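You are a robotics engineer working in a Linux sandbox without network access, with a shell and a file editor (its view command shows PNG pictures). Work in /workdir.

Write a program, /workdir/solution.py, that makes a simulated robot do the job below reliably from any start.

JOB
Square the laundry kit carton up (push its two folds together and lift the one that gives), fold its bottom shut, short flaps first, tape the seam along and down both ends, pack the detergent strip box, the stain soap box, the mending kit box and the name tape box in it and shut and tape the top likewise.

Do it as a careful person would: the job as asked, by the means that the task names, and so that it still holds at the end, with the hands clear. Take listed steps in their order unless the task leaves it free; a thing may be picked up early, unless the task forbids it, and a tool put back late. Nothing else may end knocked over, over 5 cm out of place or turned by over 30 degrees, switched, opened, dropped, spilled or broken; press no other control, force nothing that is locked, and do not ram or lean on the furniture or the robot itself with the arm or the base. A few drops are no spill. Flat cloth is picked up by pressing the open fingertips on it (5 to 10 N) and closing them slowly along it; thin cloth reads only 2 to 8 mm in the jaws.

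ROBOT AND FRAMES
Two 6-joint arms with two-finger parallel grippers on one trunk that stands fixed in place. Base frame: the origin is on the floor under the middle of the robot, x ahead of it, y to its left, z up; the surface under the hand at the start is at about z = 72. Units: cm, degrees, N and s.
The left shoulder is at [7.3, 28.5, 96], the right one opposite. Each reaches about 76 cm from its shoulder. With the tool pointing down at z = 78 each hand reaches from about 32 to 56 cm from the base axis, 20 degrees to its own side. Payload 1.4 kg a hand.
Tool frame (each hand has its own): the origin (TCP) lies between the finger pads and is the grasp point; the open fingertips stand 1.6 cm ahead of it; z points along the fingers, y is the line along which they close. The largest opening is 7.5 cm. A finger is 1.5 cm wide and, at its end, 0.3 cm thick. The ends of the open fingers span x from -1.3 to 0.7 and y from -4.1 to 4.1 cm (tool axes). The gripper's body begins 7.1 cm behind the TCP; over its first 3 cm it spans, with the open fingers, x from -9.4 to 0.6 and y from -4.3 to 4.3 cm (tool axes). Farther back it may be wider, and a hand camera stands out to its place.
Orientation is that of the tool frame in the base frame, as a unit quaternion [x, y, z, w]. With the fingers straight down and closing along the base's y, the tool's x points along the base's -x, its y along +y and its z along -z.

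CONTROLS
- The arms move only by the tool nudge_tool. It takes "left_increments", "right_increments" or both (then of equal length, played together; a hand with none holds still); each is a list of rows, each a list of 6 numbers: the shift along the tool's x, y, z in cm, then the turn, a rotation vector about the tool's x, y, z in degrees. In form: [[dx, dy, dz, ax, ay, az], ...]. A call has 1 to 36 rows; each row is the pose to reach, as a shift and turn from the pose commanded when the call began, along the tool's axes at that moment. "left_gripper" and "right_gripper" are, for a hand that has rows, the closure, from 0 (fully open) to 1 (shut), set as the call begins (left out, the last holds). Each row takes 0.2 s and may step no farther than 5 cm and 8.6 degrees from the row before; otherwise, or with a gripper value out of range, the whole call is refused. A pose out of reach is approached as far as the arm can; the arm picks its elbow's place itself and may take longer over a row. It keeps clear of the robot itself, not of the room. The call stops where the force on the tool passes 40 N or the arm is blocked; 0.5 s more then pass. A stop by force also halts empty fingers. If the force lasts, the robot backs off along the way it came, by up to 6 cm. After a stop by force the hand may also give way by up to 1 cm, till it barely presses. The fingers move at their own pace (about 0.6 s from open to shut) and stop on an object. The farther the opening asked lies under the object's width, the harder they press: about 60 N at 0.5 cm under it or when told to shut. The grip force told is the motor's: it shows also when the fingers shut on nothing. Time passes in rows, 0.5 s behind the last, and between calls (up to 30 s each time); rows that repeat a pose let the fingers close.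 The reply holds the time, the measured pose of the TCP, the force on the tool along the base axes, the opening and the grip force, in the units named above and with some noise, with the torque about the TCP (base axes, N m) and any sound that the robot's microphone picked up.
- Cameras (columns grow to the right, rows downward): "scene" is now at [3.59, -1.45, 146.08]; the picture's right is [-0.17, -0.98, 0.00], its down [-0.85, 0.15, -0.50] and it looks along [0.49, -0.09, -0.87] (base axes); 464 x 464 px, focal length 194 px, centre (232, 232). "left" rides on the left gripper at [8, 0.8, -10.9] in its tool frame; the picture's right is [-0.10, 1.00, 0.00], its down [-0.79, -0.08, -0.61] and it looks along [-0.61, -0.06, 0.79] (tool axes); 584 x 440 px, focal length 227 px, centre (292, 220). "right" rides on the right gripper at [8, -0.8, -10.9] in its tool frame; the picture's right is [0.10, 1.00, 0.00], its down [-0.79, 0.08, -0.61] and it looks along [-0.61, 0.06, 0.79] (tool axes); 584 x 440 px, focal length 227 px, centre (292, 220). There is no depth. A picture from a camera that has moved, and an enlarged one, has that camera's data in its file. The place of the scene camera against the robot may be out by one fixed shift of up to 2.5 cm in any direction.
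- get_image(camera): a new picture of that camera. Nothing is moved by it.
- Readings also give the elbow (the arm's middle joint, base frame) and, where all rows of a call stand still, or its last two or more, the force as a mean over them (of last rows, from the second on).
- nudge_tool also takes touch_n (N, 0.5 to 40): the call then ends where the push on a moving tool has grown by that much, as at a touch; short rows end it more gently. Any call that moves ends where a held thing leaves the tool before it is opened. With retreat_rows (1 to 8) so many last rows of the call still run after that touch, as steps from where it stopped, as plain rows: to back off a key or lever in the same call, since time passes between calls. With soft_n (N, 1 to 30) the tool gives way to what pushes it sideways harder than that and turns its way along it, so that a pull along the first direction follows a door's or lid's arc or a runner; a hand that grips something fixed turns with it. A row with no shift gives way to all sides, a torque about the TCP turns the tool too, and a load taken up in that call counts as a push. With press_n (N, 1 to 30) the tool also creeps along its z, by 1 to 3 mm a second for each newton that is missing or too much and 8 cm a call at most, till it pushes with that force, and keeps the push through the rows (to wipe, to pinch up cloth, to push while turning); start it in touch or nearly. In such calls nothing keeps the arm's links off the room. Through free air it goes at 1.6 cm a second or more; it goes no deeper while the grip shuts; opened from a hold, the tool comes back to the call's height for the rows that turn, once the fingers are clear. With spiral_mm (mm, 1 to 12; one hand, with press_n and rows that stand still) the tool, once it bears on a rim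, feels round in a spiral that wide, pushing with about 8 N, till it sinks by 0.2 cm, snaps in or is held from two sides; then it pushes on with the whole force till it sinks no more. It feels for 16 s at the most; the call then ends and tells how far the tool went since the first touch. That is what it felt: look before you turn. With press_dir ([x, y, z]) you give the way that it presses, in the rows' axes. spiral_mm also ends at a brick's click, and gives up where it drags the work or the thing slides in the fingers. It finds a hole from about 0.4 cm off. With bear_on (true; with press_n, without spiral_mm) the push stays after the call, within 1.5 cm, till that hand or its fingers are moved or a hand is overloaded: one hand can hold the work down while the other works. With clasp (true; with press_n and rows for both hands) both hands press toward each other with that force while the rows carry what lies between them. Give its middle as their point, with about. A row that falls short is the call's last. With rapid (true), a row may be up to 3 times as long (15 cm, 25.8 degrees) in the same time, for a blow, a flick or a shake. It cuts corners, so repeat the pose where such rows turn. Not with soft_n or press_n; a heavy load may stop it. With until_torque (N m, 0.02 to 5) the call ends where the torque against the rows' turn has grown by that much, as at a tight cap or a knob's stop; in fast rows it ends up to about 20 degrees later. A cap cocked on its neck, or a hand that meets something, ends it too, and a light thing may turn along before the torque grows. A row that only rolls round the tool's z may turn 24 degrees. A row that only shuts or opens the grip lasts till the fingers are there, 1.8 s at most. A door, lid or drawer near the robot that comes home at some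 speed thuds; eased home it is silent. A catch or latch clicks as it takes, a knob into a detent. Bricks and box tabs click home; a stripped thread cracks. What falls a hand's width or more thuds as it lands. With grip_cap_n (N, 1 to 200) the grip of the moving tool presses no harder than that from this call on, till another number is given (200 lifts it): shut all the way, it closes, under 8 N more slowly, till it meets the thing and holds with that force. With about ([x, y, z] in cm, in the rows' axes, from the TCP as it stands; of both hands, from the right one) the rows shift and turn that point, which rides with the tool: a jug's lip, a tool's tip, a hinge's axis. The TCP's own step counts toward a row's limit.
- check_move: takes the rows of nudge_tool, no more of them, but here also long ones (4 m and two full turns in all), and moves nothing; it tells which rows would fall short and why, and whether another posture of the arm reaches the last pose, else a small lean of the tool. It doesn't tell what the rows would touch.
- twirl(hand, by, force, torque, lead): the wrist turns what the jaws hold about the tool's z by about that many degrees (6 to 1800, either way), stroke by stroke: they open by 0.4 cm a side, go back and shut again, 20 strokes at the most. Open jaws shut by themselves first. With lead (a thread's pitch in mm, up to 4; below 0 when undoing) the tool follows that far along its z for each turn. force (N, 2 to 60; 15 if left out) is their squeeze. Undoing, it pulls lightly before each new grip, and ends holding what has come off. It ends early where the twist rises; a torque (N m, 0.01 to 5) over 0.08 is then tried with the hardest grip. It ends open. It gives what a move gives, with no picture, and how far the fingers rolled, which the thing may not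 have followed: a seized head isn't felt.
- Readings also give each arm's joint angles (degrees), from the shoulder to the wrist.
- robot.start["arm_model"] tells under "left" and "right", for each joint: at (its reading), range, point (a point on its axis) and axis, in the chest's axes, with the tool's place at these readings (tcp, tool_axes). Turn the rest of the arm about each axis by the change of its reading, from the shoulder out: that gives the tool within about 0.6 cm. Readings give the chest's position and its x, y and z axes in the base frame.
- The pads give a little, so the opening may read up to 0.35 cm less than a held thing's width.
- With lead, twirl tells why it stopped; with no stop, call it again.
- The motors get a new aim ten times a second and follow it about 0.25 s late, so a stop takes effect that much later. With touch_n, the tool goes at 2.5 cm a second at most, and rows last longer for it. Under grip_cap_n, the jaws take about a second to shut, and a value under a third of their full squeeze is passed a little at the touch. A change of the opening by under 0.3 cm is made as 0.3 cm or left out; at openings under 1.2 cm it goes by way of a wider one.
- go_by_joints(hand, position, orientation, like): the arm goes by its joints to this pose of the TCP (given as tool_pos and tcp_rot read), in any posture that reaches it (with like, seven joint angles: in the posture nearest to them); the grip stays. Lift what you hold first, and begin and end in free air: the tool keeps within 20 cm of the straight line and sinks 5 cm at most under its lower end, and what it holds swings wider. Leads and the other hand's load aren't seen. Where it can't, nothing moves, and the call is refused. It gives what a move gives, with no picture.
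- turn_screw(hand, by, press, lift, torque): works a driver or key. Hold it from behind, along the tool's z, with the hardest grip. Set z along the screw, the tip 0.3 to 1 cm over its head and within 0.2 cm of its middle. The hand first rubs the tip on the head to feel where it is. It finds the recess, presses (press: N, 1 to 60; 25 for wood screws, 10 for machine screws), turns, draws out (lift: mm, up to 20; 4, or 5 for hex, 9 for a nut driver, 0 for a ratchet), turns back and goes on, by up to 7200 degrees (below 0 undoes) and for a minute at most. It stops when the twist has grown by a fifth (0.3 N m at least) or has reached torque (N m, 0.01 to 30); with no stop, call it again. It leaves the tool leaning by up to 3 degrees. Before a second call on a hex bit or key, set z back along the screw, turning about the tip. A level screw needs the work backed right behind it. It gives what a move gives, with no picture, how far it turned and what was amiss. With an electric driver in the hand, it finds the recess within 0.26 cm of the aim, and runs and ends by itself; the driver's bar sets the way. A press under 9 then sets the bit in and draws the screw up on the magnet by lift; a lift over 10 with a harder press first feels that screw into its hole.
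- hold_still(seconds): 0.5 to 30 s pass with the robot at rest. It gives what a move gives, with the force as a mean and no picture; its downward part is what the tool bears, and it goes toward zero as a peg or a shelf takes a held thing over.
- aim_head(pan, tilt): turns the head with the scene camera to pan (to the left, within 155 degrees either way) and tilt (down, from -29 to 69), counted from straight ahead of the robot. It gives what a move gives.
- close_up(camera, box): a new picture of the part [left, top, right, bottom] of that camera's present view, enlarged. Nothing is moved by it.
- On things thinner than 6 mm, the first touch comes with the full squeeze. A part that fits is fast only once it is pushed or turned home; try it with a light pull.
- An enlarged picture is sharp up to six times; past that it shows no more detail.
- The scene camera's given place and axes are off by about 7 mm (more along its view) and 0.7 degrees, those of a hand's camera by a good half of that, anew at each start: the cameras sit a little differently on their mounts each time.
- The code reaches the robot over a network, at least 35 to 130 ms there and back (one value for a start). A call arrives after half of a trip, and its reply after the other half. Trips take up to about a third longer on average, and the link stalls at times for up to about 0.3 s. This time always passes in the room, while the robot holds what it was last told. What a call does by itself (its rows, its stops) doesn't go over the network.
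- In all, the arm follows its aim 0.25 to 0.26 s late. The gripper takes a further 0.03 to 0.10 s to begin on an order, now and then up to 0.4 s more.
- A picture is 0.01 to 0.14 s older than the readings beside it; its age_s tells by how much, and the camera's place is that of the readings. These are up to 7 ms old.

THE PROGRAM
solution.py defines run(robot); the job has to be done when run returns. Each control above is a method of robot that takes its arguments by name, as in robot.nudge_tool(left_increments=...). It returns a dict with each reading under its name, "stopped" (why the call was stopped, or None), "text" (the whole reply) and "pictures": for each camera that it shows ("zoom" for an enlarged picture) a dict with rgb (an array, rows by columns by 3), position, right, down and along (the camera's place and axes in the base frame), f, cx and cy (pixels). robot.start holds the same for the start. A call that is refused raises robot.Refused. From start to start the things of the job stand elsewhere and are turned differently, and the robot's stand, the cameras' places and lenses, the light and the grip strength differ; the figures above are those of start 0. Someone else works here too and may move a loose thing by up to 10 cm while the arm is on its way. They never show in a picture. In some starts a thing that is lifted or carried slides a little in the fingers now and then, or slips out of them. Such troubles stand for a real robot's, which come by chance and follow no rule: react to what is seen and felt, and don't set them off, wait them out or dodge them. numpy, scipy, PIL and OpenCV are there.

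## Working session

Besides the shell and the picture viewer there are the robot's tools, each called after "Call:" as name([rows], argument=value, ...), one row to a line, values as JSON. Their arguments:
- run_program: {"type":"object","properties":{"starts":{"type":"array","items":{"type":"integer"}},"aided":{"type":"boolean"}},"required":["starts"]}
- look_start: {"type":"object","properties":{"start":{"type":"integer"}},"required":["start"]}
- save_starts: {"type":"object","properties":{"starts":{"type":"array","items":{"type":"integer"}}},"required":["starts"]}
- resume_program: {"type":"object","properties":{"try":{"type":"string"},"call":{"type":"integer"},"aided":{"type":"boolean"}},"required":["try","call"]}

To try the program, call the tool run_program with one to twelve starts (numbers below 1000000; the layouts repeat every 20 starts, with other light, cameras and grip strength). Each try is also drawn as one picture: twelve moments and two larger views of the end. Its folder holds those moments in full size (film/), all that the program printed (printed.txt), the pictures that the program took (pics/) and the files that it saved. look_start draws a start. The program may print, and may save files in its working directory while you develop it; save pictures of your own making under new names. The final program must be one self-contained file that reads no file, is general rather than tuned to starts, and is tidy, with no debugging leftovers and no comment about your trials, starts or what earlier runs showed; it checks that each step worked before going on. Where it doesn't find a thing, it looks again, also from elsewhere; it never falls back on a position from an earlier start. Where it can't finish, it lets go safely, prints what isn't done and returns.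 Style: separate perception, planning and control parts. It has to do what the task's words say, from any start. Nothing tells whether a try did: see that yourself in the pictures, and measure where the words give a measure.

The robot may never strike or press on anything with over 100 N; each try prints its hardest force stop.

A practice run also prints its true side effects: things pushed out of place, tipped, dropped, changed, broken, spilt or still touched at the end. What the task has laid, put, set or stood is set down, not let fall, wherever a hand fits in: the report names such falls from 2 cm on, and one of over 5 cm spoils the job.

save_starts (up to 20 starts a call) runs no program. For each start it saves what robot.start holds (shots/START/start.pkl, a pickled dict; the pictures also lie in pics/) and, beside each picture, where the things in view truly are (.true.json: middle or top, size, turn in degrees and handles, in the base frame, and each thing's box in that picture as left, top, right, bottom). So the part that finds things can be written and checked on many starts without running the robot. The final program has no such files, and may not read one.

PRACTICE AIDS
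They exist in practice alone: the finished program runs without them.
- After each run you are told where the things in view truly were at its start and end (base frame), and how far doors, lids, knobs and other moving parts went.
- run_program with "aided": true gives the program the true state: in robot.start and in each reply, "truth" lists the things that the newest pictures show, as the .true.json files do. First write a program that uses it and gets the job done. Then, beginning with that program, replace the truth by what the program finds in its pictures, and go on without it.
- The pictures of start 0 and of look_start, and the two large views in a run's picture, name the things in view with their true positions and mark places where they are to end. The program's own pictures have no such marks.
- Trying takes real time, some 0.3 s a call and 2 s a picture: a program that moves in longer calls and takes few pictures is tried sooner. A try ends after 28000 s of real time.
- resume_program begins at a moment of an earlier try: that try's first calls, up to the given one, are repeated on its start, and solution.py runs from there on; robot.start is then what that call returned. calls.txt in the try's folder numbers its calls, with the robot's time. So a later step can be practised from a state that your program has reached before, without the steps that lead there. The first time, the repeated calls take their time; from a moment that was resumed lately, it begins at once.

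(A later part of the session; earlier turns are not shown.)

```bash
cd /workdir; cat lib/c_see.py lib/d_room.py
```

```text
# ======================================================================================
# Perception: pictures, and models fitted to their edges
# ======================================================================================

def band(value, low, high, soft):
    return np.clip(np.minimum(value - low, high - value) / soft + 0.5, 0, 1)


def camera_pose(picture):
    return pose(squared(np.column_stack([picture['right'], picture['down'], picture['along']])), picture['position'])


def hidden(eye, points, T, half):
    """Which points lie behind one of some boxes, seen from the eye."""
    origin = (eye - T[:, :3, 3])[:, None] @ T[:, :3, :3]
    way = unit(points - eye) @ T[:, :3, :3] + 1e-9
    a, b = (0.03 - half[:, None] - origin) / way, (half[:, None] - 0.03 - origin) / way
    enter, leave = np.minimum(a, b).max(-1), np.maximum(a, b).min(-1)
    return ((enter < leave) & (enter > 0) & (enter < np.linalg.norm(points - eye, axis=-1) - 0.25)).any(0)


class View:
    """A picture with its camera; `robot` lists clusters of balls that may hide things."""
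    TURNS = 16
    DOUBT = np.array([0.2, 0.2, 0.2, 0.4, 0.4, 0.4])

    def __init__(self, picture, robot=(), T=None):
        self.rgb = np.ascontiguousarray(picture['rgb'], dtype=np.uint8)
        self.T = camera_pose(picture) if T is None else T
        self.f, self.centre = picture['f'], np.array([picture['cx'], picture['cy']]) - 0.5
        self.size = np.array(self.rgb.shape[1::-1])
        self.tone = cv2.GaussianBlur(np.log(self.rgb.astype(np.float32) + 40), (0, 0), 0.7)
        grid = np.stack(np.meshgrid(*(np.arange(1.5, n, 4) for n in self.size)), -1)
        covered = hidden(self.T[:3, 3], self.T[:3, 3] + 500 * self.rays(grid.reshape(-1, 2)), PLATFORM.T[None], PLATFORM.half[None])
        self.clear = cv2.resize((~covered).reshape(grid.shape[:2]).astype(np.uint8), self.rgb.shape[1::-1])
        for balls in robot:
            self.blot(balls)
        self.clear = cv2.erode(self.clear, np.ones((7, 7), np.uint8), borderValue=0)
        self.doubt = self.DOUBT
        self.coupling = None
        self.cache, self.maps = {}, {}

    def blot(self, balls):
        ring = np.array([[cos(a), sin(a), 0] for a in range(0, 360, 30)])
        p = apply(inv(self.T), balls[:, :3])
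        ahead = p[:, 2] > 1.5
        if ahead.any():
            p = (p[ahead, None] + ring * balls[ahead, 3, None, None] * 1.1).reshape(-1, 3)
            pixels = np.clip(p[:, :2] / p[:, 2:] * self.f + self.centre, -4000, 4000)
            cv2.fillConvexPoly(self.clear, cv2.convexHull(pixels.astype(np.int32)), 0)

    def project(self, points, T=None):
        p = apply(inv(self.T if T is None else T), points)
        return p[..., :2] / np.maximum(p[..., 2:], 1e-3) * self.f + self.centre

    def look_up(self, image, pixels, *layer):
        u = np.clip(np.rint(pixels), 0, self.size - 1).astype(int)
        return image[(*layer, u[..., 1], u[..., 0])]

    def rays(self, pixels):
        d = (np.asarray(pixels, float) - self.centre) / self.f
        return unit(np.concatenate([d, np.ones(d.shape[:-1] + (1,))], -1)) @ self.T[:3, :3].T

    def shows(self, points):
        """Which points are in the picture and not behind the robot."""
        return self.look_up(self.clear, self.project(points)) > 0

    def scale(self, point):
        """Pixels per cm at a point."""
        return self.f / max(np.linalg.norm(np.asarray(point) - self.T[:3, 3]), 5.0)

    def colour(self, names):
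        """For each pixel, how well it has one of the named colours (0 to 1)."""
        if 'hsv' not in self.cache:
            rgb = cv2.GaussianBlur(self.rgb.astype(np.float32), (0, 0), 0.8) + 1
            top = rgb.max(-1)
            grey = rgb[(rgb.min(-1) > 0.75 * top) & (top > 35) & (top < 245)]
            if len(grey) > 500:
                rgb /= np.median(grey / grey.mean(1, keepdims=True), 0)
            self.cache['hsv'] = cv2.split(cv2.cvtColor(rgb / 255, cv2.COLOR_RGB2HSV))
        hue, sat, val = self.cache['hsv']
        for name in names:
            if name not in self.cache:
                (h0, h1), sats, vals = PALETTE[name]
                self.cache[name] = (band((hue - h0 + 20) % 360 - 20, 0, h1 - h0, 5) if h1 > h0 else 1) * \
                    band(sat, *sats, 0.08) * band(val, *vals, 0.06)
        return np.max([self.cache[name] for name in names], 0)

    def evidence(self, colours, reach):
        """Maps (0 to 255), one for each way that an outline's outside can face, of an edge within `reach` pixels that has
        the colours on its inside; the last map is that of the colours."""
        key = (colours, reach)
        if key not in self.maps:
            if 'edges' not in self.cache:
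                gx, gy = (cv2.Sobel(self.tone, cv2.CV_32F, i, 1 - i, scale=0.125) for i in (1, 0))
                xx, yy, xy = (gx * gx).sum(-1), (gy * gy).sum(-1), (gx * gy).sum(-1)
                size = np.sqrt((xx - yy) ** 2 + 4 * xy * xy) + 1e-9
                self.cache['edges'] = np.clip((np.sqrt(size) - 0.012) / 0.05, 0, 1), (xx - yy) / size, 2 * xy / size
            strength, c2, s2 = self.cache['edges']
            inside, maps = self.colour(colours), []
            disc = cv2.getStructuringElement(cv2.MORPH_ELLIPSE, (2 * reach + 1,) * 2)
            for angle in np.arange(self.TURNS) * 360 / self.TURNS:
                fitting = np.clip((c2 * cos(2 * angle) + s2 * sin(2 * angle) - 0.6) / 0.25, 0, 1)
                behind = np.roll(inside, (round(3 * sin(angle)), round(3 * cos(angle))), (0, 1))
                edges = cv2.blur((strength * fitting * behind).astype(np.float32), (3, 3))
                maps.append(cv2.blur(cv2.dilate(np.minimum(1.5 * edges, 1), disc), (reach | 1,) * 2))
            self.maps = {**dict(list(self.maps.items())[-1:]), key: (255 * np.array(maps + [inside])).astype(np.uint8)}
        return self.maps[key]

    def edges(self, pixels, normals, reach):
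        """How far along each normal the nearest clear edge lies, and how clear it is."""
        steps = np.arange(-reach - 2, reach + 3, dtype=np.float32)
        across = pixels[:, None] + normals[:, None] * steps[:, None]
        profile = 0
        for side in (-2.5, -1.2, 0, 1.2, 2.5):
            grid = (across + side * normals[:, None, ::-1] * [1, -1]).astype(np.float32)
            profile = profile + cv2.remap(self.tone, grid, None, cv2.INTER_LINEAR, borderMode=cv2.BORDER_REPLICATE) / 5
        slope = np.linalg.norm(profile[:, 2:] - profile[:, :-2], axis=-1) / 2
        a, b, c = slope[:, :-2], slope[:, 1:-1], slope[:, 2:]
        clear = np.clip(b - 0.008, 0, None) / (b + 0.04) * ((b >= a) & (b > c))
        best = np.arange(len(pixels)), np.argmax(clear * np.exp(-(steps[2:-2] / reach) ** 2), 1)
        fine = (a[best] - c[best]) / (2 * np.minimum(a[best] + c[best] - 2 * b[best], -1e-6))
        return steps[2:-2][best[1]] + np.clip(fine, -0.5, 0.5), clear[best]


PALETTE = {'dark': ((0, 0), (-1, 0.3), (-1, 0.52)),
           'card': ((22, 48), (0.27, 0.8), (0.1, 2)),
           'amber': ((20, 44), (0.62, 2), (0.12, 2)),
           'red': ((340, 372), (0.22, 2), (0.15, 2)),
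           'yellow': ((43.5, 66), (0.33, 2), (0.15, 2)),
           'teal': ((165, 198), (0.22, 2), (0.1, 2)),
           'blue': ((208, 240), (0.28, 2), (0.12, 2))}

BOX_EDGES = [(axis, (axis + 1) % 3, (axis + 2) % 3, a, b) for axis in range(3) for a in (-1, 1) for b in (-1, 1)]


class Outline:
    """Points on the edges and faces of a shape that a view shows; they ride on the shape's parts."""

    def __init__(self, shape, view, others=(), spacing=1.0, whole=False):
        T, half = shape.parts()
        eye, step = view.T[:3, 3], shape.SPACING * spacing
        rings, edges, faces = shape.rings(), [], []
        for i in set(range(len(T))) - {ring[0] for ring in rings}:
            local, h = apply(inv(T[i]), eye), half[i]
            for k, m, n, a, b in BOX_EDGES:
                facing = int(a * local[m] > h[m]) + int(b * local[n] > h[n])
                if h[k] > 0.5 and (facing == 1 or (facing == 2 and min(h[m], h[n]) > 0.5)):
                    count = max(1, round(2 * h[k] / step))
                    rows = np.zeros((count, 10))
                    rows[:, 1 + k] = (np.arange(count) + 0.5) / count * 2 * (h[k] - 0.2) - (h[k] - 0.2)
                    rows[:, 0], rows[:, 1 + m], rows[:, 1 + n], rows[:, 4 + k] = i, a * h[m], b * h[n], 1
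                    rows[:, 7 + m], rows[:, 7 + n] = a * h[m], b * h[n]
                    edges.append(rows)
            k = int(np.argmin(h))
            grid = np.array([[a, b] for a in (-0.7, 0, 0.7) for b in (-0.7, 0, 0.7)])
            faces.append(np.column_stack([np.full(9, i), np.insert(grid, k, np.sign(local[k]), 1) * h]))
        for i, height, radius in rings:
            angles = np.linspace(0, 360, round(6.3 * radius / step), endpoint=False)
            edges.append([[i, radius * cos(a), radius * sin(a), height, -sin(a), cos(a), 0, cos(a), sin(a), 0] for a in angles])
        hiding = [np.concatenate(each) for each in zip((T, half), *(other.parts() for other in others))]

        def visible(rows):
            points = self.on(T, rows)
            return rows[~hidden(eye, points, *hiding) & (whole | view.shows(points))]

        self.edge, self.face = visible(np.vstack(edges)), visible(np.vstack(faces))
        self.points, self.inner = self.on(T, self.edge), self.on(T, self.face)
        turn = T[self.edge[:, 0].astype(int), :3, :3]
        self.along, self.out = ((turn @ self.edge[:, k:k + 3, None])[..., 0] for k in (4, 7))
        self.pixels = view.project(self.points)
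        self.normals = self.facing(view, self.points, self.along, unit(self.out))

    @staticmethod
    def on(T, rows):
        T = T[rows[:, 0].astype(int)]
        return (T[:, :3, :3] @ rows[:, 1:4, None])[..., 0] + T[:, :3, 3]

    @staticmethod
    def facing(view, points, along, out):
        pixels = view.project(points)
        normals = unit((view.project(points + 0.1 * along) - pixels + 1e-9)[..., ::-1] * [1, -1])
        return normals * np.where(((view.project(points + 0.1 * out) - pixels) * normals).sum(-1, keepdims=True) < 0, -1, 1)


def agreement(shape, views, within, shifts=np.zeros((1, 3)), others=(), spacing=1.5, parts=None):
    """For each shift of a shape, the evidence summed over its visible points, and their number."""
    total, count = np.zeros(len(shifts)), np.zeros(len(shifts))
    for view in views:
        line = Outline(shape, view, others, spacing, whole=True)
        reach = int(np.clip(2 ** round(math.log2(within * view.scale(shape.foot[:3, 3]))), 1, 16))
        maps = view.evidence(shape.COLOURS, reach)
        turn = np.rint(np.arctan2(line.normals[:, 1], line.normals[:, 0]) * View.TURNS / (2 * np.pi)).astype(int) % View.TURNS
        layers, points = np.concatenate([turn, np.full(len(line.inner), View.TURNS)]), np.vstack([line.points, line.inner])
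        if parts is not None:
            chosen = np.isin(np.concatenate([line.edge[:, 0], line.face[:, 0]]), parts)
            layers, points = layers[chosen], points[chosen]
        pixels = view.project(points + shifts[:, None])
        seen = view.look_up(view.clear, pixels)
        total += (view.look_up(maps, pixels, layers) * seen).sum(1) / 255
        count += seen.sum(1)
    return total, count


def quality(shape, views, within=0.25, others=(), parts=None):
    """The mean evidence for a shape where it stands."""
    total, count = agreement(shape, views, within, others=others, spacing=1.0, parts=parts)
    return float(total[0] / (count[0] + 8))


def search(shape, views, span, turn, step, within=None, others=(), keep=1):
    """The likeliest places for a shape within `span` cm (along its own x and y) and `turn` degrees of where it is."""
    axes = [np.linspace(-s, s, 2 * math.ceil(s / step) + 1) for s in np.broadcast_to(span, 2)]
    shifts = np.stack([*np.meshgrid(*axes), np.zeros((len(axes[1]), len(axes[0])))], -1).reshape(-1, 3) @ shape.foot[:3, :3].T
    radius = np.linalg.norm(shape.bounds()[1][:2])
    yaws = shape['yaw'] + np.linspace(-turn, turn, 2 * math.ceil(math.radians(turn) * radius / step / 1.5) + 1)
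    merit = []
    for yaw in yaws:
        total, count = agreement(shape.changed(yaw=yaw), views, within or 0.7 * step, shifts, others, 2.0)
        merit.append(total - 0.35 * count)
    merit, found = np.array(merit), []
    for _ in range(keep):
        i, j = np.unravel_index(np.argmax(merit), merit.shape)
        found.append(shape.changed(x=shape['x'] + shifts[j, 0], y=shape['y'] + shifts[j, 1], yaw=yaws[i]))
        near = np.hypot(np.radians(yaws - yaws[i])[:, None] * radius / 1.5, np.linalg.norm(shifts - shifts[j], axis=1))
        merit[near < 2.5 * step] = -np.inf
    return found


def corrected(T, error):
    """A camera's pose after a shift and a turn, both along the base's axes."""
    return pose(spun(error[3:]) @ T[:3, :3], T[:3, 3] + error[:3])


def refine(shapes, doubts, views, reaches=(8, 6, 4, 3, 2), others=(), common=(), errors=None):
    """Fit shapes to the edges in the views, each camera giving way within its doubt.

    `doubts` names each shape's free parameters with their spreads. `common` holds the spreads of errors that act on
    the cameras through their `coupling`. Returns the shapes, those errors and each camera's whole error."""
    free = [(i, name, spread) for i, doubt in enumerate(doubts) for name, spread in doubt.items()]
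    spreads = np.concatenate([[spread for *_, spread in free], common] + [view.doubt for view in views])
    shared, n = slice(len(free), len(free) + len(common)), len(spreads)
    maps = np.zeros((len(views), 6, n))
    for v, view in enumerate(views):
        maps[v, :, shared.stop + 6 * v:shared.stop + 6 * v + 6] = np.eye(6)
        if len(common):
            maps[v, :, shared] = view.coupling
    change, given = np.zeros(n), [view.T for view in views]
    if errors is not None:
        change[shared.stop:] = np.ravel(errors)

    def moved():
        now = [shape.changed() for shape in shapes]
        for (i, name, _), amount in zip(free, change):
            now[i].values[name] += amount
        return now

    for reach in reaches:
        now = moved()
        nudged = [now[i].changed(**{name: now[i][name] + 0.05}).parts()[0] for i, name, _ in free]
        rows, offsets, weights = [np.zeros((0, n))], [[]], [[]]
        for view, T, to_camera in zip(views, given, maps):
            view.T = corrected(T, to_camera @ change)
            for i, shape in enumerate(now):
                line = Outline(shape, view, [*now[:i], *now[i + 1:], *others])
                if not len(line.points):
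                    continue

                def slope(points):
                    return ((view.project(points) - line.pixels) * line.normals).sum(-1) / 0.05

                turns = np.cross(math.radians(0.05) * np.eye(3)[:, None], line.points - view.T[:3, 3])
                J = np.vstack([slope(line.points - 0.05 * np.eye(3)[:, None]), slope(line.points - turns)]).T @ to_camera
                for k in range(len(free)):
                    if free[k][0] == i:
                        J[:, k] = slope(Outline.on(nudged[k], line.edge))
                offset, clear = view.edges(line.pixels, line.normals, reach)
                own = view.look_up(view.colour(shape.COLOURS), line.pixels + line.normals * (offset[:, None] - 2.5))
                rows.append(J)
                offsets.append(offset)
                weights.append(clear * (0.15 + 0.85 * own))
            view.T = T
        J, offset, weight, step = np.vstack(rows), np.concatenate(offsets), np.concatenate(weights), np.zeros(n)
        for scale in (1.0, 0.6, 0.35, 0.3):
            width = max(scale * reach, 0.8)
            w = weight / (1 + ((offset - J @ step) / width) ** 2) ** 2 / (2 + width * width)
            step = np.linalg.solve((J.T * w) @ J + np.diag(spreads ** -2.0), (J.T * w) @ offset - change / spreads ** 2)
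        change += step
    return moved(), change[shared], maps @ change


def scan(shape, name, values, views, parts=None):
    """The shape with that value of one parameter which the views bear out best."""
    tries = [shape.changed(**{name: value}) for value in values]
    sums = [agreement(each, views, 0.35, spacing=1.0, parts=parts) for each in tries]
    return tries[int(np.argmax([total[0] - 0.4 * count[0] for total, count in sums]))]


def fitted(shape, views, span, turn, others=(), **doubts):
    """A shape found within `span` cm and `turn` degrees of where it is expected, and the quality of the fit."""
    step = min(1.6, 1.6 * shape.SPACING)
    shape = search(shape, views, span, turn, step, others=others)[0]
    shape = search(shape, views, step, min(turn, 8), step / 3, others=others)[0]
    given = [view.T for view in views]
    (shape,), _, errors = refine([shape], [dict(x=1, y=1, yaw=4, **doubts)], views, (6, 5, 4, 3, 2), others)
    for view, error in zip(views, errors):
        view.T = corrected(view.T, error)
    rating = quality(shape, views, others=others)
    for view, T in zip(views, given):
        view.T = T
    return shape, rating


# ======================================================================================
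# Planning: free space and routes
# ======================================================================================

class Block:
    """An obstacle: a box with a pose and half sizes."""

    def __init__(self, T, half):
        self.T, self.back, self.half = T, inv(T), np.asarray(half, float)

    def distance(self, balls):
        d = np.abs(apply(self.back, balls[..., :3])) - self.half
        outside = np.sqrt((np.maximum(d, 0) ** 2).sum(-1))
        return (outside + np.minimum(d.max(-1), 0) - balls[..., 3]).min(-1)


class Cluster:
    """An obstacle made of balls."""

    def __init__(self, balls):
        self.balls = balls

    def distance(self, balls):
        p, q = balls[..., :3], self.balls[:, :3]
        d = np.sqrt(np.maximum((p * p).sum(-1)[..., None] + (q * q).sum(-1) - 2 * p @ q.T, 0))
        return ((d - self.balls[:, 3]).min(-1) - balls[..., 3]).min(-1)


def apart(a, b):
    """The least distance between two sets of balls, posture by posture."""
    d = np.linalg.norm(a[..., :, None, :3] - b[..., None, :, :3], axis=-1)
    return (d - a[..., :, None, 3] - b[..., None, :, 3]).min((-1, -2))


PLATFORM = Block(pose(p=[3.25, 0, 86.9]), [12.5, 42.0, 3.0])
MAST = Block(pose(p=[0, 0, 120]), [4, 4, 31])


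def fences(board, margin=0.0):
    """The arms stay over the board: clear of the walls off its ends and of what stands behind it."""
    slope = pose(rot(Y, 17), [19.5, 0, 0]) @ pose(p=[20, 0, 10])
    return [Block(board @ pose(p=[0, 106, 30]), [150, 50 + margin, 100]), Block(board @ pose(p=[0, -106, 30]), [150, 50 + margin, 100]),
            Block(board @ slope, [20, 34, 18])]


def room(kin, q, opening=0.0, avoid=(), touch=(), load=None):
    """For postures, the least of: cm to any obstacle, and fifths of the degrees to a joint limit.

    The fingers' ends and the load may meet the board and what is named in `touch`."""
    balls = kin.balls(q, opening, load)
    bulk = balls[..., FINGER_ENDS:balls.shape[-2] - (0 if load is None else len(load)), :]
    least = np.minimum(kin.margin(q) / 5, (bulk[..., 2] - bulk[..., 3]).min(-1) - BOARD_Z + 1)
    for obstacle in (PLATFORM, MAST, *avoid):
        least = np.minimum(least, obstacle.distance(balls))
    for obstacle in touch:
        least = np.minimum(least, obstacle.distance(bulk) + 1)
    return least


def route(kin, start, goal, opening, avoid, load=None, wanted=3.0):
    """Postures through which an arm gets from start to goal in straight lines of its joints, and the room left."""
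    ends = room(kin, np.array([start, goal]), opening, avoid, load=load)
    reach = np.array([0.7, 0.6, 0.5, 0.35, 0.35, 0.2])

    def rate(ways, steps):
        s = np.linspace(0, 1, steps + 1)[1:, None]
        q = np.concatenate([ways[:, i, None] * (1 - s) + ways[:, i + 1, None] * s for i in range(ways.shape[1] - 1)], 1)
        away = [np.linalg.norm((q - end) * reach, axis=-1) for end in (start, goal)]
        needed = np.minimum(wanted, np.minimum(*(e - 0.3 + 0.25 * np.maximum(d - 3, 0) for e, d in zip(ends, away))))
        lack = (needed - room(kin, q, opening, avoid, load=load)).max(1)
        return lack, np.linalg.norm(np.diff(ways, axis=1) * reach, axis=-1).sum(1)

    best = np.array([start, goal])
    lack = rate(best[None], 30)[0][0]
    chance = np.random.default_rng(0)
    for spread in (0.5, 1.0, 1.0, 1.6):
        if lack <= 0:
            break
        near = np.array([start * 0.85 + goal * 0.15, start * 0.15 + goal * 0.85]) if len(best) == 2 else best[1:3]
        shake = (chance.normal(size=(70, 1, 6)) + chance.normal(size=(70, 2, 6)) * 0.6) * [14, 16, 16, 20, 14, 22]
        vias = np.clip(near + shake * spread, kin.range[:, 0] + 16, kin.range[:, 1] - 16)
        ways = np.concatenate([np.broadcast_to(start, (70, 1, 6)), vias, np.broadcast_to(goal, (70, 1, 6))], 1)
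        lacks, lengths = rate(ways, 10)
        i = np.argmin(np.maximum(lacks, 0) * 60 + lengths)
        if lacks[i] < lack:
            best, lack = ways[i], lacks[i]
    return best, wanted - max(lack, 0)


def variants(*axes):
    """All combinations of some lists of values, each with a cost that grows with how late its values are listed."""
    return [(0.2 * sum(i for i, _ in combination), tuple(value for _, value in combination))
            for combination in itertools.product(*map(enumerate, axes))]


def choose(kin, options, poses_of, opening=0.0, avoid=(), touch=(), load=None, enough=4.0):
    """Options (cost, choice) with their merit and postures, best first; merit is the room left less the cost."""
    q = kin.solve(np.array([poses_of(*choice) for _, choice in options]))
    merit = np.full(len(options), -99.0)
    able = kin.margin(q).min(1) > -10
    if able.any():
        merit[able] = np.minimum(room(kin, q[able], opening, avoid, touch, load).min(1), enough)
    order = np.argsort(np.array([cost for cost, _ in options]) - merit)
    return [(merit[i] - options[i][0], merit[i], options[i][1], q[i]) for i in order]


def choose_pair(kins, ranked, opening=0.0, keep=14):
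    """Of both hands' ranked options, the two that leave the most room, also to each other."""
    heads = [[(merit, left, choice, kin.balls(q, opening)) for merit, left, choice, q in options[:keep]]
             for kin, options in zip(kins, ranked)]
    pairs = []
    for a, b in itertools.product(*heads):
        free = apart(a[3], b[3]).min() - 0.5
        pairs.append((min(a[0], b[0], free) + 0.2 * (a[0] + b[0]), min(a[1], b[1], free), a[2], b[2]))
    return max(pairs, key=lambda pair: pair[0])[1:]


def vantages(kin, mount, lens, points, avoid, near=22.0, far=42.0, steep=60.0):
    """Postures from which a hand's camera sees some points, and how good each is; `lens` is a view of that camera."""
    chance, n = np.random.default_rng(1), 9000
    azimuth, roll = chance.uniform(0, 2 * np.pi, (2, n, 1))
    rise, distance = np.radians(chance.uniform(30, 89, (n, 1))), chance.uniform(near, far, (n, 1))
    ray = np.hstack([np.cos(azimuth) * np.cos(rise), np.sin(azimuth) * np.cos(rise), -np.sin(rise)])
    side = unit(np.cross(ray, Z))
    side = side * np.cos(roll) + np.cross(ray, side) * np.sin(roll)
    T = np.tile(np.eye(4), (n, 1, 1))
    T[:, :3, :3] = np.stack([np.cross(side, ray), side, ray], -1) @ Rotation.from_rotvec(Y * chance.uniform(0.2, 0.45, (n, 1))).as_matrix()
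    T[:, :3, 3] = points.mean(0) - ray * distance - T[:, :3, :3] @ mount[:3, 3]
    q = kin.solve(T)
    able = np.flatnonzero(kin.margin(q) > 10)
    able = able[room(kin, q[able], OPEN, avoid) > 2] if len(able) else able
    seen = np.array([np.mean(lens.look_up(lens.clear, lens.project(points, eye)) *
                             ~hidden(eye[:3, 3], points, PLATFORM.T[None], PLATFORM.half[None] + 1)) for eye in T[able] @ mount])
    merit = 10 * seen - 0.05 * np.abs(np.degrees(rise[able, 0]) - steep) - 0.04 * distance[able, 0]
    return q[able], merit + (np.minimum(room(kin, q[able], OPEN, avoid), 4.5) if len(able) else 0)
```

```bash
cd /workdir; cat lib/e_ctl.py lib/f_cell.py
```

```text
# ======================================================================================
# Control
# ======================================================================================

class Failed(Exception):
    """A step could not be done."""


class Arm:
    """One arm's state. Its poses are the true ones: `offsets` is what its joints stand off their readings."""

    def __init__(self, side, start):
        self.side, self.way = side, 1 if side == 'left' else -1
        self.kin = Kinematics(start['arm_model'][side], np.array(start['chest position']))
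        self.offsets, self.load, self.busy = np.zeros(6), None, False
        self.read(start)
        self.aim = self.pose.copy()
        self.mount = inv(self.pose) @ camera_pose(start['pictures'][side])

    def offset(self, T, sign):
        q = self.kin.solve(T)
        moved = self.kin.forward(np.nan_to_num(q) + sign * self.offsets)
        return np.where(np.isnan(q).any(-1)[..., None, None], T, moved)

    def calibrate(self, offsets, mount):
        aim, now = self.offset(np.array([self.aim, self.pose]), -1)
        self.kin.range = self.kin.range + offsets[:, None]
        self.offsets, self.q, self.mount = self.offsets + offsets, self.q + offsets, self.mount @ mount
        self.aim, self.pose = self.offset(np.array([aim, now]), 1)

    def read(self, reply):
        s = self.side
        self.pose = self.offset(pose(Rotation.from_quat(reply[s + '_tcp_rot']).as_matrix(), reply[s + '_tool_pos']), 1)
        self.force = np.array(reply[s + '_wrist_force'], float)
        self.width = reply[s + '_width']
        self.q = np.array(reply[s + '_joint angles'])[Kinematics.USED] + self.offsets

    @property
    def tip(self):
        return apply(self.pose, TIP)

    def balls(self):
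        return self.kin.balls(self.q, self.width, self.load)


class Rig:
    """The robot, commanded by absolute poses."""

    def __init__(self, robot):
        self.robot = robot
        self.left, self.right = Arm('left', robot.start), Arm('right', robot.start)
        self.arms = {'left': self.left, 'right': self.right}
        self.reply = robot.start
        self.heard = []

    def other(self, side):
        return self.right if side == 'left' else self.left

    def call(self, name, **arguments):
        reply = getattr(self.robot, name)(**arguments)
        if 'left_tool_pos' in reply:
            self.reply = reply
            for arm in self.arms.values():
                arm.read(reply)
        if reply.get('heard'):
            self.heard.append(str(reply['heard']))
        return reply

    def settle(self, side):
        """Tell an arm its aim afresh, so that the steps that follow count from a known pose."""
        arm = self.arms[side]
        told = arm.offset(arm.aim, -1)
        self.call('go_by_joints', hand=side, position=told[:3, 3].tolist(),
                  orientation=Rotation.from_matrix(told[:3, :3]).as_quat().tolist(), like=self.reply[side + '_joint angles'])

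    def wait(self, seconds):
        self.call('hold_still', seconds=seconds)

    def move(self, left=None, right=None, speed=15.0, spin=35.0, grip=None, hold=0, **options):
        """Run the hands through their waypoints together; returns why it stopped early, or None."""
        paths = {side: [self.arms[side].aim] + (list(way) if isinstance(way, list) else [way])
                 for side, way in (('left', left), ('right', right)) if way is not None}
        legs = max(len(path) for path in paths.values())
        paths = {side: path + [path[-1]] * (legs - len(path)) for side, path in paths.items()}
        rows = {side: [] for side in paths}
        for i in range(1, legs):
            gaps = [gap(path[i - 1], path[i]) for path in paths.values()]
            n = max(1, math.ceil(max(max(d / min(0.2 * speed, 4.5), a / min(0.2 * spin, 8.0)) for d, a in gaps) - 1e-6))
            for side, path in paths.items():
                rows[side] += [between(path[i - 1], path[i], (k + 1) / n) for k in range(n)]
        rows = {side: way + [way[-1]] * hold for side, way in rows.items()}
        total = len(next(iter(rows.values())))
        size = math.ceil(total / math.ceil(total / 36))
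        for first in range(0, total, size):
            why = self.play({side: way[first:first + size] for side, way in rows.items()}, grip or {}, options)
            if why:
                return why
        return None

    def play(self, rows, grip, options):
        arguments = dict(options)
        for side, way in rows.items():
            told = self.arms[side].offset(np.array([self.arms[side].aim] + way), -1)
            steps = inv(told[0]) @ told[1:]
            arguments[side + '_increments'] = np.hstack([steps[:, :3, 3], rotvec(steps[:, :3, :3])]).round(3).tolist()
            if side in grip:
                arguments[side + '_gripper'] = float(np.clip(1 - grip[side] / OPEN, 0, 1))
        reply = self.call('nudge_tool', **arguments)
        short = [key for key in reply if 'out of reach' in key]
        for side, way in rows.items():
            arm = self.arms[side]
            if any(side in key for key in short):
                arm.aim = arm.pose.copy()
            elif reply['stopped']:
                arm.aim = self.aim_after_stop(arm, [arm.aim] + way, reply['stopped'])
            else:
                arm.aim = way[-1]
        return reply['stopped'] or (str(reply[short[0]]) if short else None)

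    @staticmethod
    def aim_after_stop(arm, rows, why):
        """After a touch the command lies on the rows, as far along as the tool got; else it lies at the tool."""
        if "on the row's line" not in why:
            return arm.pose.copy()
        last = min(int(re.search(r'row (\d+)', why).group(1)), len(rows) - 1)
        near = [between(rows[i], rows[i + 1], s) for i in range(max(0, last - 4), last) for s in np.linspace(0, 1, 21)]
        return min(near, key=lambda T: np.hypot(*np.multiply(gap(T, arm.pose), (1, 0.1))))

    def servo(self, left=None, right=None, tries=3, within=0.3, limit=22.0, sideways=False, **options):
        """Bring the soft arms to poses by adding their present lag to the command; True when they got there."""
        goals = {side: T for side, T in (('left', left), ('right', right)) if T is not None}
        for _ in range(tries):
            aims = {}
            for side, T in goals.items():
                arm = self.arms[side]
                lag = arm.aim[:3, 3] - arm.pose[:3, 3]
                if sideways:
                    lag[2] = np.clip(lag[2], -0.8, 1.2)
                aims[side] = pose(arm.aim[:3, :3] @ arm.pose[:3, :3].T @ T[:3, :3], T[:3, 3] + lag)
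            if self.move(**aims, **options):
                return False
            misses = [self.arms[side].tip - apply(T, TIP) for side, T in goals.items()]
            if max(np.linalg.norm(miss[:2] if sideways else miss) for miss in misses) < within:
                return True
            if max(np.linalg.norm(self.arms[side].force) for side in goals) > limit:
                break
        return False

    def follow(self, side, postures, goal, **options):
        """Move one arm along straight lines of its joints to a pose."""
        kin, way = self.arms[side].kin, []
        for a, b in zip(postures, postures[1:]):
            way += list(kin.forward(np.linspace(a, b, int(np.abs(b - a).max() / 5.5) + 2)[1:]))
        return self.move(**{side: way[:-1] + [goal]}, **{'speed': 22, 'spin': 42, **options})


# ======================================================================================
# The work cell: where things are, looking at them and moving among them
# ======================================================================================

class Cell(Rig):
    """The robot together with what it knows of its surroundings."""

    def __init__(self, robot):
        super().__init__(robot)
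        self.board, self.carton, self.gun, self.packets = None, None, None, {}
        self.margin = 4.0
        self.scene_error = np.zeros(6)
        self.lenses = {'scene': View(robot.start['pictures']['scene'])}
        for side, arm in self.arms.items():
            far_off = shifted(arm.pose, 200 * Z)
            own = limbs(arm.balls() + [0, 0, 200, 0])[:3]
            self.lenses[side] = View(robot.start['pictures'][side], own, far_off @ arm.mount)

    # ---- planning

    def loose(self, but=()):
        return [thing for thing in (self.carton, self.gun, *self.packets.values())
                if thing is not None and not any(thing is skipped for skipped in but)]

    def obstacles(self, but=()):
        return fences(self.board.foot, self.margin) + [
            Cluster(placed(thing.foot, Gun.BALLS)) if isinstance(thing, Gun) else Block(*thing.bounds())
            for thing in self.loose(but)]

    def ranked(self, side, options, way, opening=0.0, but=(), touch=(), avoid=(), load=None):
        arm = self.arms[side]
        return choose(arm.kin, options, way, opening, self.obstacles(but) + list(avoid), touch, arm.load if load is None else load)

    def plan(self, side, options, way, least=-0.5, **limits):
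        """The option for which the poses `way(*option)` leave one arm the most room."""
        _, left, choice, _ = self.ranked(side, options, way, **limits)[0]
        if left < least:
            raise Failed(f'the {side} arm has no room for its next move')
        return choice

    def rank_both(self, left, right, opening=0.0, **limits):
        """The room left and the best options for two arms at once; each is given as (options, way)."""
        ranked = [self.ranked(side, *task, opening=opening, **limits) for side, task in (('left', left), ('right', right))]
        return choose_pair([self.left.kin, self.right.kin], ranked, opening)

    def plan_both(self, left, right, least=-0.5, **limits):
        left, *choices = self.rank_both(left, right, **limits)
        if left < least:
            raise Failed('the arms have no room for their next move')
        return choices

    # ---- moving

    def go(self, side, goal, opening=None, but=(), **options):
        """Take one hand to a pose through free air."""
        arm = self.arms[side]
        width = arm.width if opening is None else max(opening, arm.width)
        for _ in range(3):
            start, end = arm.kin.solve(arm.aim), arm.kin.solve(goal)
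            if arm.kin.margin(end) < -3:
                raise Failed(f'the {side} hand cannot reach where it is needed')
            avoid = self.obstacles(but) + [Block(self.board.foot, [60, 60, 0.01]), Cluster(self.other(side).balls())]
            postures, left = route(arm.kin, arm.q if np.isnan(start).any() else start, end, width, avoid, arm.load)
            needed = arm.kin.balls(np.linspace(arm.q, end, 5), width, arm.load)
            if (left < 0.5 or avoid[-1].distance(needed[-1]) < 1) and self.make_way(self.other(side).side, needed):
                continue
            if not self.follow(side, postures, goal, grip=None if opening is None else {side: opening}, **options):
                return
            self.move(**{side: shifted(arm.pose, 3 * Z)}, speed=8)
        raise Failed(f'the {side} arm is blocked')

    def go_both(self, left, right, opening=None, **options):
        """Take both hands to their poses, together if the straight ways are free."""
        goals = {'left': left, 'right': right}
        ways = {side: np.linspace(arm.kin.solve(arm.aim), arm.kin.solve(goals[side]), 24) for side, arm in self.arms.items()}
        balls = {side: arm.kin.balls(ways[side], OPEN, arm.load) for side, arm in self.arms.items()}
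        rooms = [room(arm.kin, ways[side], OPEN, self.obstacles(), load=arm.load) for side, arm in self.arms.items()]
        if all(r.min() > min(2.5, r[0] - 0.3, r[-1] - 0.3) for r in rooms + [apart(balls['left'], balls['right']) - 1]):
            n = max(2, int(max(np.abs(way[-1] - way[0]).max() for way in ways.values()) / 5.5) + 2)
            rows = {side: list(arm.kin.forward(np.linspace(ways[side][0], ways[side][-1], n)[1:-1])) + [goals[side]]
                    for side, arm in self.arms.items()}
            grip = None if opening is None else dict.fromkeys(self.arms, opening)
            if not self.move(**rows, **{'speed': 22, 'spin': 42, 'grip': grip, **options}):
                return
        first = max(self.arms, key=lambda side: apart(balls[side][-1], self.other(side).balls()))
        for side in (first, self.other(first).side):
            self.go(side, goals[side], opening, **options)

    def make_way(self, side, balls, wanted=5.0):
        """Move an idle arm off the space that the other one needs; True if it moved."""
        arm, needed = self.arms[side], Cluster(np.reshape(balls, (-1, 4)))
        if arm.busy or needed.distance(arm.balls()) > wanted - 1:
            return False
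        chance = np.random.default_rng(2)
        q = chance.uniform([-60, -45, 50, 10, 55, -60], [60, 30, 135, 78, 125, 60], (1500, 6))
        q[:, 0] += arm.kin.STRAIGHT[0] + 20 * arm.way * -arm.kin.signs[0]
        avoid = self.obstacles() + [Cluster(self.other(side).balls())]
        free = room(arm.kin, q, arm.width, avoid, load=arm.load)
        q, free = q[free > 2], free[free > 2]
        if not len(q):
            return False
        merit = np.minimum(needed.distance(arm.kin.balls(q, arm.width, arm.load)), wanted + 2) + np.minimum(free, 4)
        best = q[np.argmax(merit - 0.02 * np.abs(q - arm.q).sum(1))]
        return not self.follow(side, route(arm.kin, arm.q, best, arm.width, avoid, arm.load)[0], arm.kin.forward(best))

    # ---- looking

    def view_of(self, camera, picture):
        robot = []
        for side, arm in self.arms.items():
            balls = arm.balls()
            robot += limbs(balls)[:3 if side == camera else None] + ([] if arm.load is None else [balls[-len(arm.load):]])
        if camera == 'scene':
            view = View(picture, robot, corrected(camera_pose(picture), self.scene_error))
        else:
            view = View(picture, robot, self.arms[camera].pose @ self.arms[camera].mount)
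            view.posture = self.arms[camera].q
        view.camera = camera
        return view

    def view(self, camera):
        return self.view_of(camera, self.call('get_image', camera=camera)['pictures'][camera])

    def overview(self, points, spare=6.0):
        """The part of the scene camera's picture round some points, enlarged; None if they lie outside it."""
        lens = self.lenses['scene']
        pixels = lens.project(points, corrected(lens.T, self.scene_error))
        low, high = pixels.min(0), pixels.max(0)
        half = min(max((high - low).max() / 2 + spare * lens.scale(points.mean(0)), 45), lens.size.min() / 2)
        middle = np.clip((low + high) / 2, half, lens.size - half)
        if np.abs(middle - (low + high) / 2).max() > half:
            return None
        box = [int(n) for n in (*(middle - half), *(middle + half))]
        return self.view_of('scene', self.call('close_up', camera='scene', box=box)['pictures']['zoom'])

    def glance(self, shape, spare=6.0):
        """Views of a shape from where the cameras are now."""
        points = shape.corners()
        views = [self.overview(points, spare)]
        for side, arm in self.arms.items():
            lens = self.lenses[side]
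            if lens.look_up(lens.clear, lens.project(points, arm.pose @ arm.mount)).mean() > 0.25:
                views.append(self.view(side))
        return [view for view in views if view is not None]

    def vantage(self, side, points, unlike=(), avoid=(), **where):
        """A pose from which a hand sees the points, near its present one and unlike the given postures."""
        arm = self.arms[side]
        q, merit = vantages(arm.kin, arm.mount, self.lenses[side], points, self.obstacles() + list(avoid), **where)
        if not len(q):
            return None
        merit -= 0.004 * np.abs(q - arm.q).sum(1)
        for taken in unlike:
            merit -= 4 * np.exp(-np.sum(((q - taken) / [22, 30, 30, 30, 22, 45]) ** 2, 1))
        return arm.kin.forward(q[np.argmax(merit)])

    def look_from(self, side, points, **where):
        other = self.other(side)
        T = self.vantage(side, points, avoid=[Cluster(other.balls() + [0, 0, 0, 1])], **where)
        if T is None:
            self.make_way(other.side, np.column_stack([points + 15 * Z, np.full(len(points), 10)]))
            T = self.vantage(side, points, avoid=[Cluster(other.balls())], **where)
        if T is not None:
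            self.go(side, T, OPEN if self.arms[side].load is None else None, hold=2)
        return self.view(side)

    def back_off(self, shape, elsewhere=False):
        """Take both hands to where they see a shape and do not hide it from the scene camera."""
        T, half = shape.bounds()
        points, eye = apply(T, CORNERS * (half + [2, 2, 0])), self.lenses['scene'].T[:3, 3]
        sight = Cluster(np.array([[*(T[:3, 3] * (1 - s) + eye * s), 9 * (1 - s)] for s in np.linspace(0.15, 0.8, 8)]))
        goals, avoid = {}, [sight]
        for side in ('right', 'left'):
            arm = self.arms[side]
            goal = self.vantage(side, points, [arm.q] * elsewhere, avoid, near=30, far=52, steep=45)
            goals[side] = arm.aim if goal is None else goal
            avoid.append(Cluster(arm.kin.balls(arm.kin.solve(goals[side]), OPEN) + [0, 0, 0, 1]))
        self.go_both(**goals, opening=OPEN, hold=2)

    def watch(self, shape, elsewhere=False):
        self.back_off(shape, elsewhere)
        return self.glance(shape, 10)

    def patch(self, x, y, half_x, half_y, height=0.0):
        """Points over a part of the board."""
        return apply(self.board.foot, [[x + i * half_x, y + j * half_y, height] for i in (-1, 0, 1) for j in (-1, 0, 1)])

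    def find_carton(self, expected, span=5.0, turn=12.0, **doubts):
        """Look at the carton, from more places if need be, and fit it; returns the views."""
        self.carton, views = expected, []
        for attempt in range(3):
            views += self.watch(expected, elsewhere=attempt > 0)
            found, rating = fitted(expected, views, span + 5 * attempt, turn + 15 * attempt, self.loose([expected]), **doubts)
            if rating > 0.5:
                self.carton = found
                return views
        raise Failed('the carton is not seen as it should be')

    # ---- the first survey

    def survey(self):
        """Find the board and the things on it, and calibrate the arms and cameras on them."""
        views = [self.view_of(camera, picture) for camera, picture in self.robot.start['pictures'].items()]
        carton = search(Carton(36, -12, 70, 'lying', spread=2), views, (22, 16), 50, 3, 2.5)[0]
        carton = search(carton, views, 4, 8, 1.5, 2)[0]
        board = search(Board(carton['x'], carton['y'], carton['yaw'] - 90), views, (8, 0), 24, 2, 2, [carton])[0]
        self.board, self.carton = board, Carton(carton['x'], carton['y'], carton['yaw'], 'stilts')
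        self.gun = Gun(*apply(board.foot, [3, -33, 0])[:2], board['yaw'])
        views = []
        for side, places in (('right', ((0, 0, 14, 20), (0, 0, 12, 18), (0, 6, 14, 18), (0, -8, 14, 16), (0, -26, 15, 18))),
                             ('left', ((0, 0, 14, 20), (0, 0, 12, 18), (0, -3, 14, 18), (0, 12, 14, 16), (2, 30, 16, 16)))):
            for place in places:
                if side == 'right' and not views:
                    self.make_way('left', np.column_stack([self.patch(-6, -6, 8, 10, 25), np.full(9, 8)]))
                taken = [view.posture for view in views if view.camera == side]
                views.append(self.look_from(side, self.patch(*place), unlike=taken, near=28, far=48))
        self.board, self.carton = self.calibrate(board, carton, views)
        self.margin = 0.0
        self.back_off(self.carton)
        self.calibrate_scene()
        self.gun = None
        views.append(self.view('scene'))
        self.gun = self.find(Gun(*apply(self.board.foot, [3, -30, 0])[:2], self.board['yaw']), 'right', (12, 14), 45, views)
        for name in Packet.KINDS:
            guess = Packet(*apply(self.board.foot, [3, 30, 0])[:2], self.board['yaw'], name)
            self.packets[name] = self.find(guess, 'left', (22, 18), 90, views[-3:])

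    def find(self, guess, side, span, turn, views):
        """Find a thing in some views or, failing that, in fresh ones of one hand."""
        others = [thing for thing in self.loose() if thing.COLOURS != guess.COLOURS]
        found, best = guess, 0.0
        for attempt in range(4):
            fit, rating = fitted(guess, views, span, turn, others)
            if rating > best:
                found, best = fit, rating
            if best > 0.5 or (attempt and best > 0.35):
                return found
            wide = guess.foot @ pose(p=[0, 0, 1]), np.append(np.broadcast_to(span, 2) * 0.7, 1)
            points = apply(wide[0], CORNERS * wide[1]) if attempt % 2 or best < 0.2 else found.corners()
            taken = [view.posture for view in views if view.camera == side]
            views = views[-2:] + [self.look_from(side, points, unlike=taken, near=24, far=44)]
        raise Failed(f'the {getattr(guess, "name", "tape gun")} is not found')

    def calibrate(self, board, carton, views):
        """Fit the joints' offsets, the cameras' mounts, the board and the carton to many views at once."""
        place = dict(x=5, y=5, yaw=8)
        spreads = np.tile([1.2, 1.5, 1.5, 3, 2, 2, 0.25, 0.25, 0.25, 0.3, 0.3, 0.3], 2)
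        for _ in range(2):
            carton = search(carton, views, 12, 20, 2, 2)[0]
        board = search(board, views, (6, 8), 10, 1.5, 2, [carton])[0]
        for slack, reaches in ((4, (24, 20, 16, 12, 9, 6, 4)), (1, (12, 8, 6, 4, 3)), (1, (5, 3, 2, 2))):
            if slack == 1:
                board = search(board, views, (0, 20), 0, 0.5, 0.5, [carton])[0]
            for view in views:
                points, axes, _ = self.arms[view.camera].kin.chain(view.posture)
                view.coupling = np.zeros((6, 24))
                own = view.coupling[:, :12] if view.camera == 'left' else view.coupling[:, 12:]
                own[:3, :6], own[3:, :6] = np.radians(np.cross(axes, view.T[:3, 3] - points)).T, axes.T
                own[:3, 6:9] = own[3:, 9:] = view.T[:3, :3]
                view.doubt = np.array([0.1, 0.1, 0.1, 0.25, 0.25, 0.25]) * slack
            (board, carton), common, _ = refine([board, carton], [place, place], views, reaches, common=spreads)
            for arm, own in zip((self.left, self.right), common.reshape(2, 12)):
                arm.calibrate(own[:6], pose(spun(own[9:]), own[6:9]))
                for view in views:
                    if view.camera == arm.side:
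                        view.posture = view.posture + own[:6]
                        view.T = arm.kin.forward(view.posture) @ arm.mount
            spreads = spreads * 0.4
        for view in views:
            view.doubt = View.DOUBT
        return board, carton

    def calibrate_scene(self):
        """Find how far the scene camera is off, from where it sees the board and the flat carton."""
        view = self.overview(self.carton.corners(), 25)
        seen = search(search(self.carton, [view], 6, 4, 1.2, 1.5)[0], [view], 1.2, 2, 0.4, 0.8)[0]
        guess = np.append(self.carton.foot[:3, 3] - seen.foot[:3, 3], [0, 0, 0])
        view.doubt = np.array([1.5, 1.5, 1.5, 0.7, 0.7, 0.7])
        self.scene_error = refine([self.board, self.carton], [{}, {}], [view], (10, 8, 6, 4, 3, 2), errors=guess)[2][0]
```

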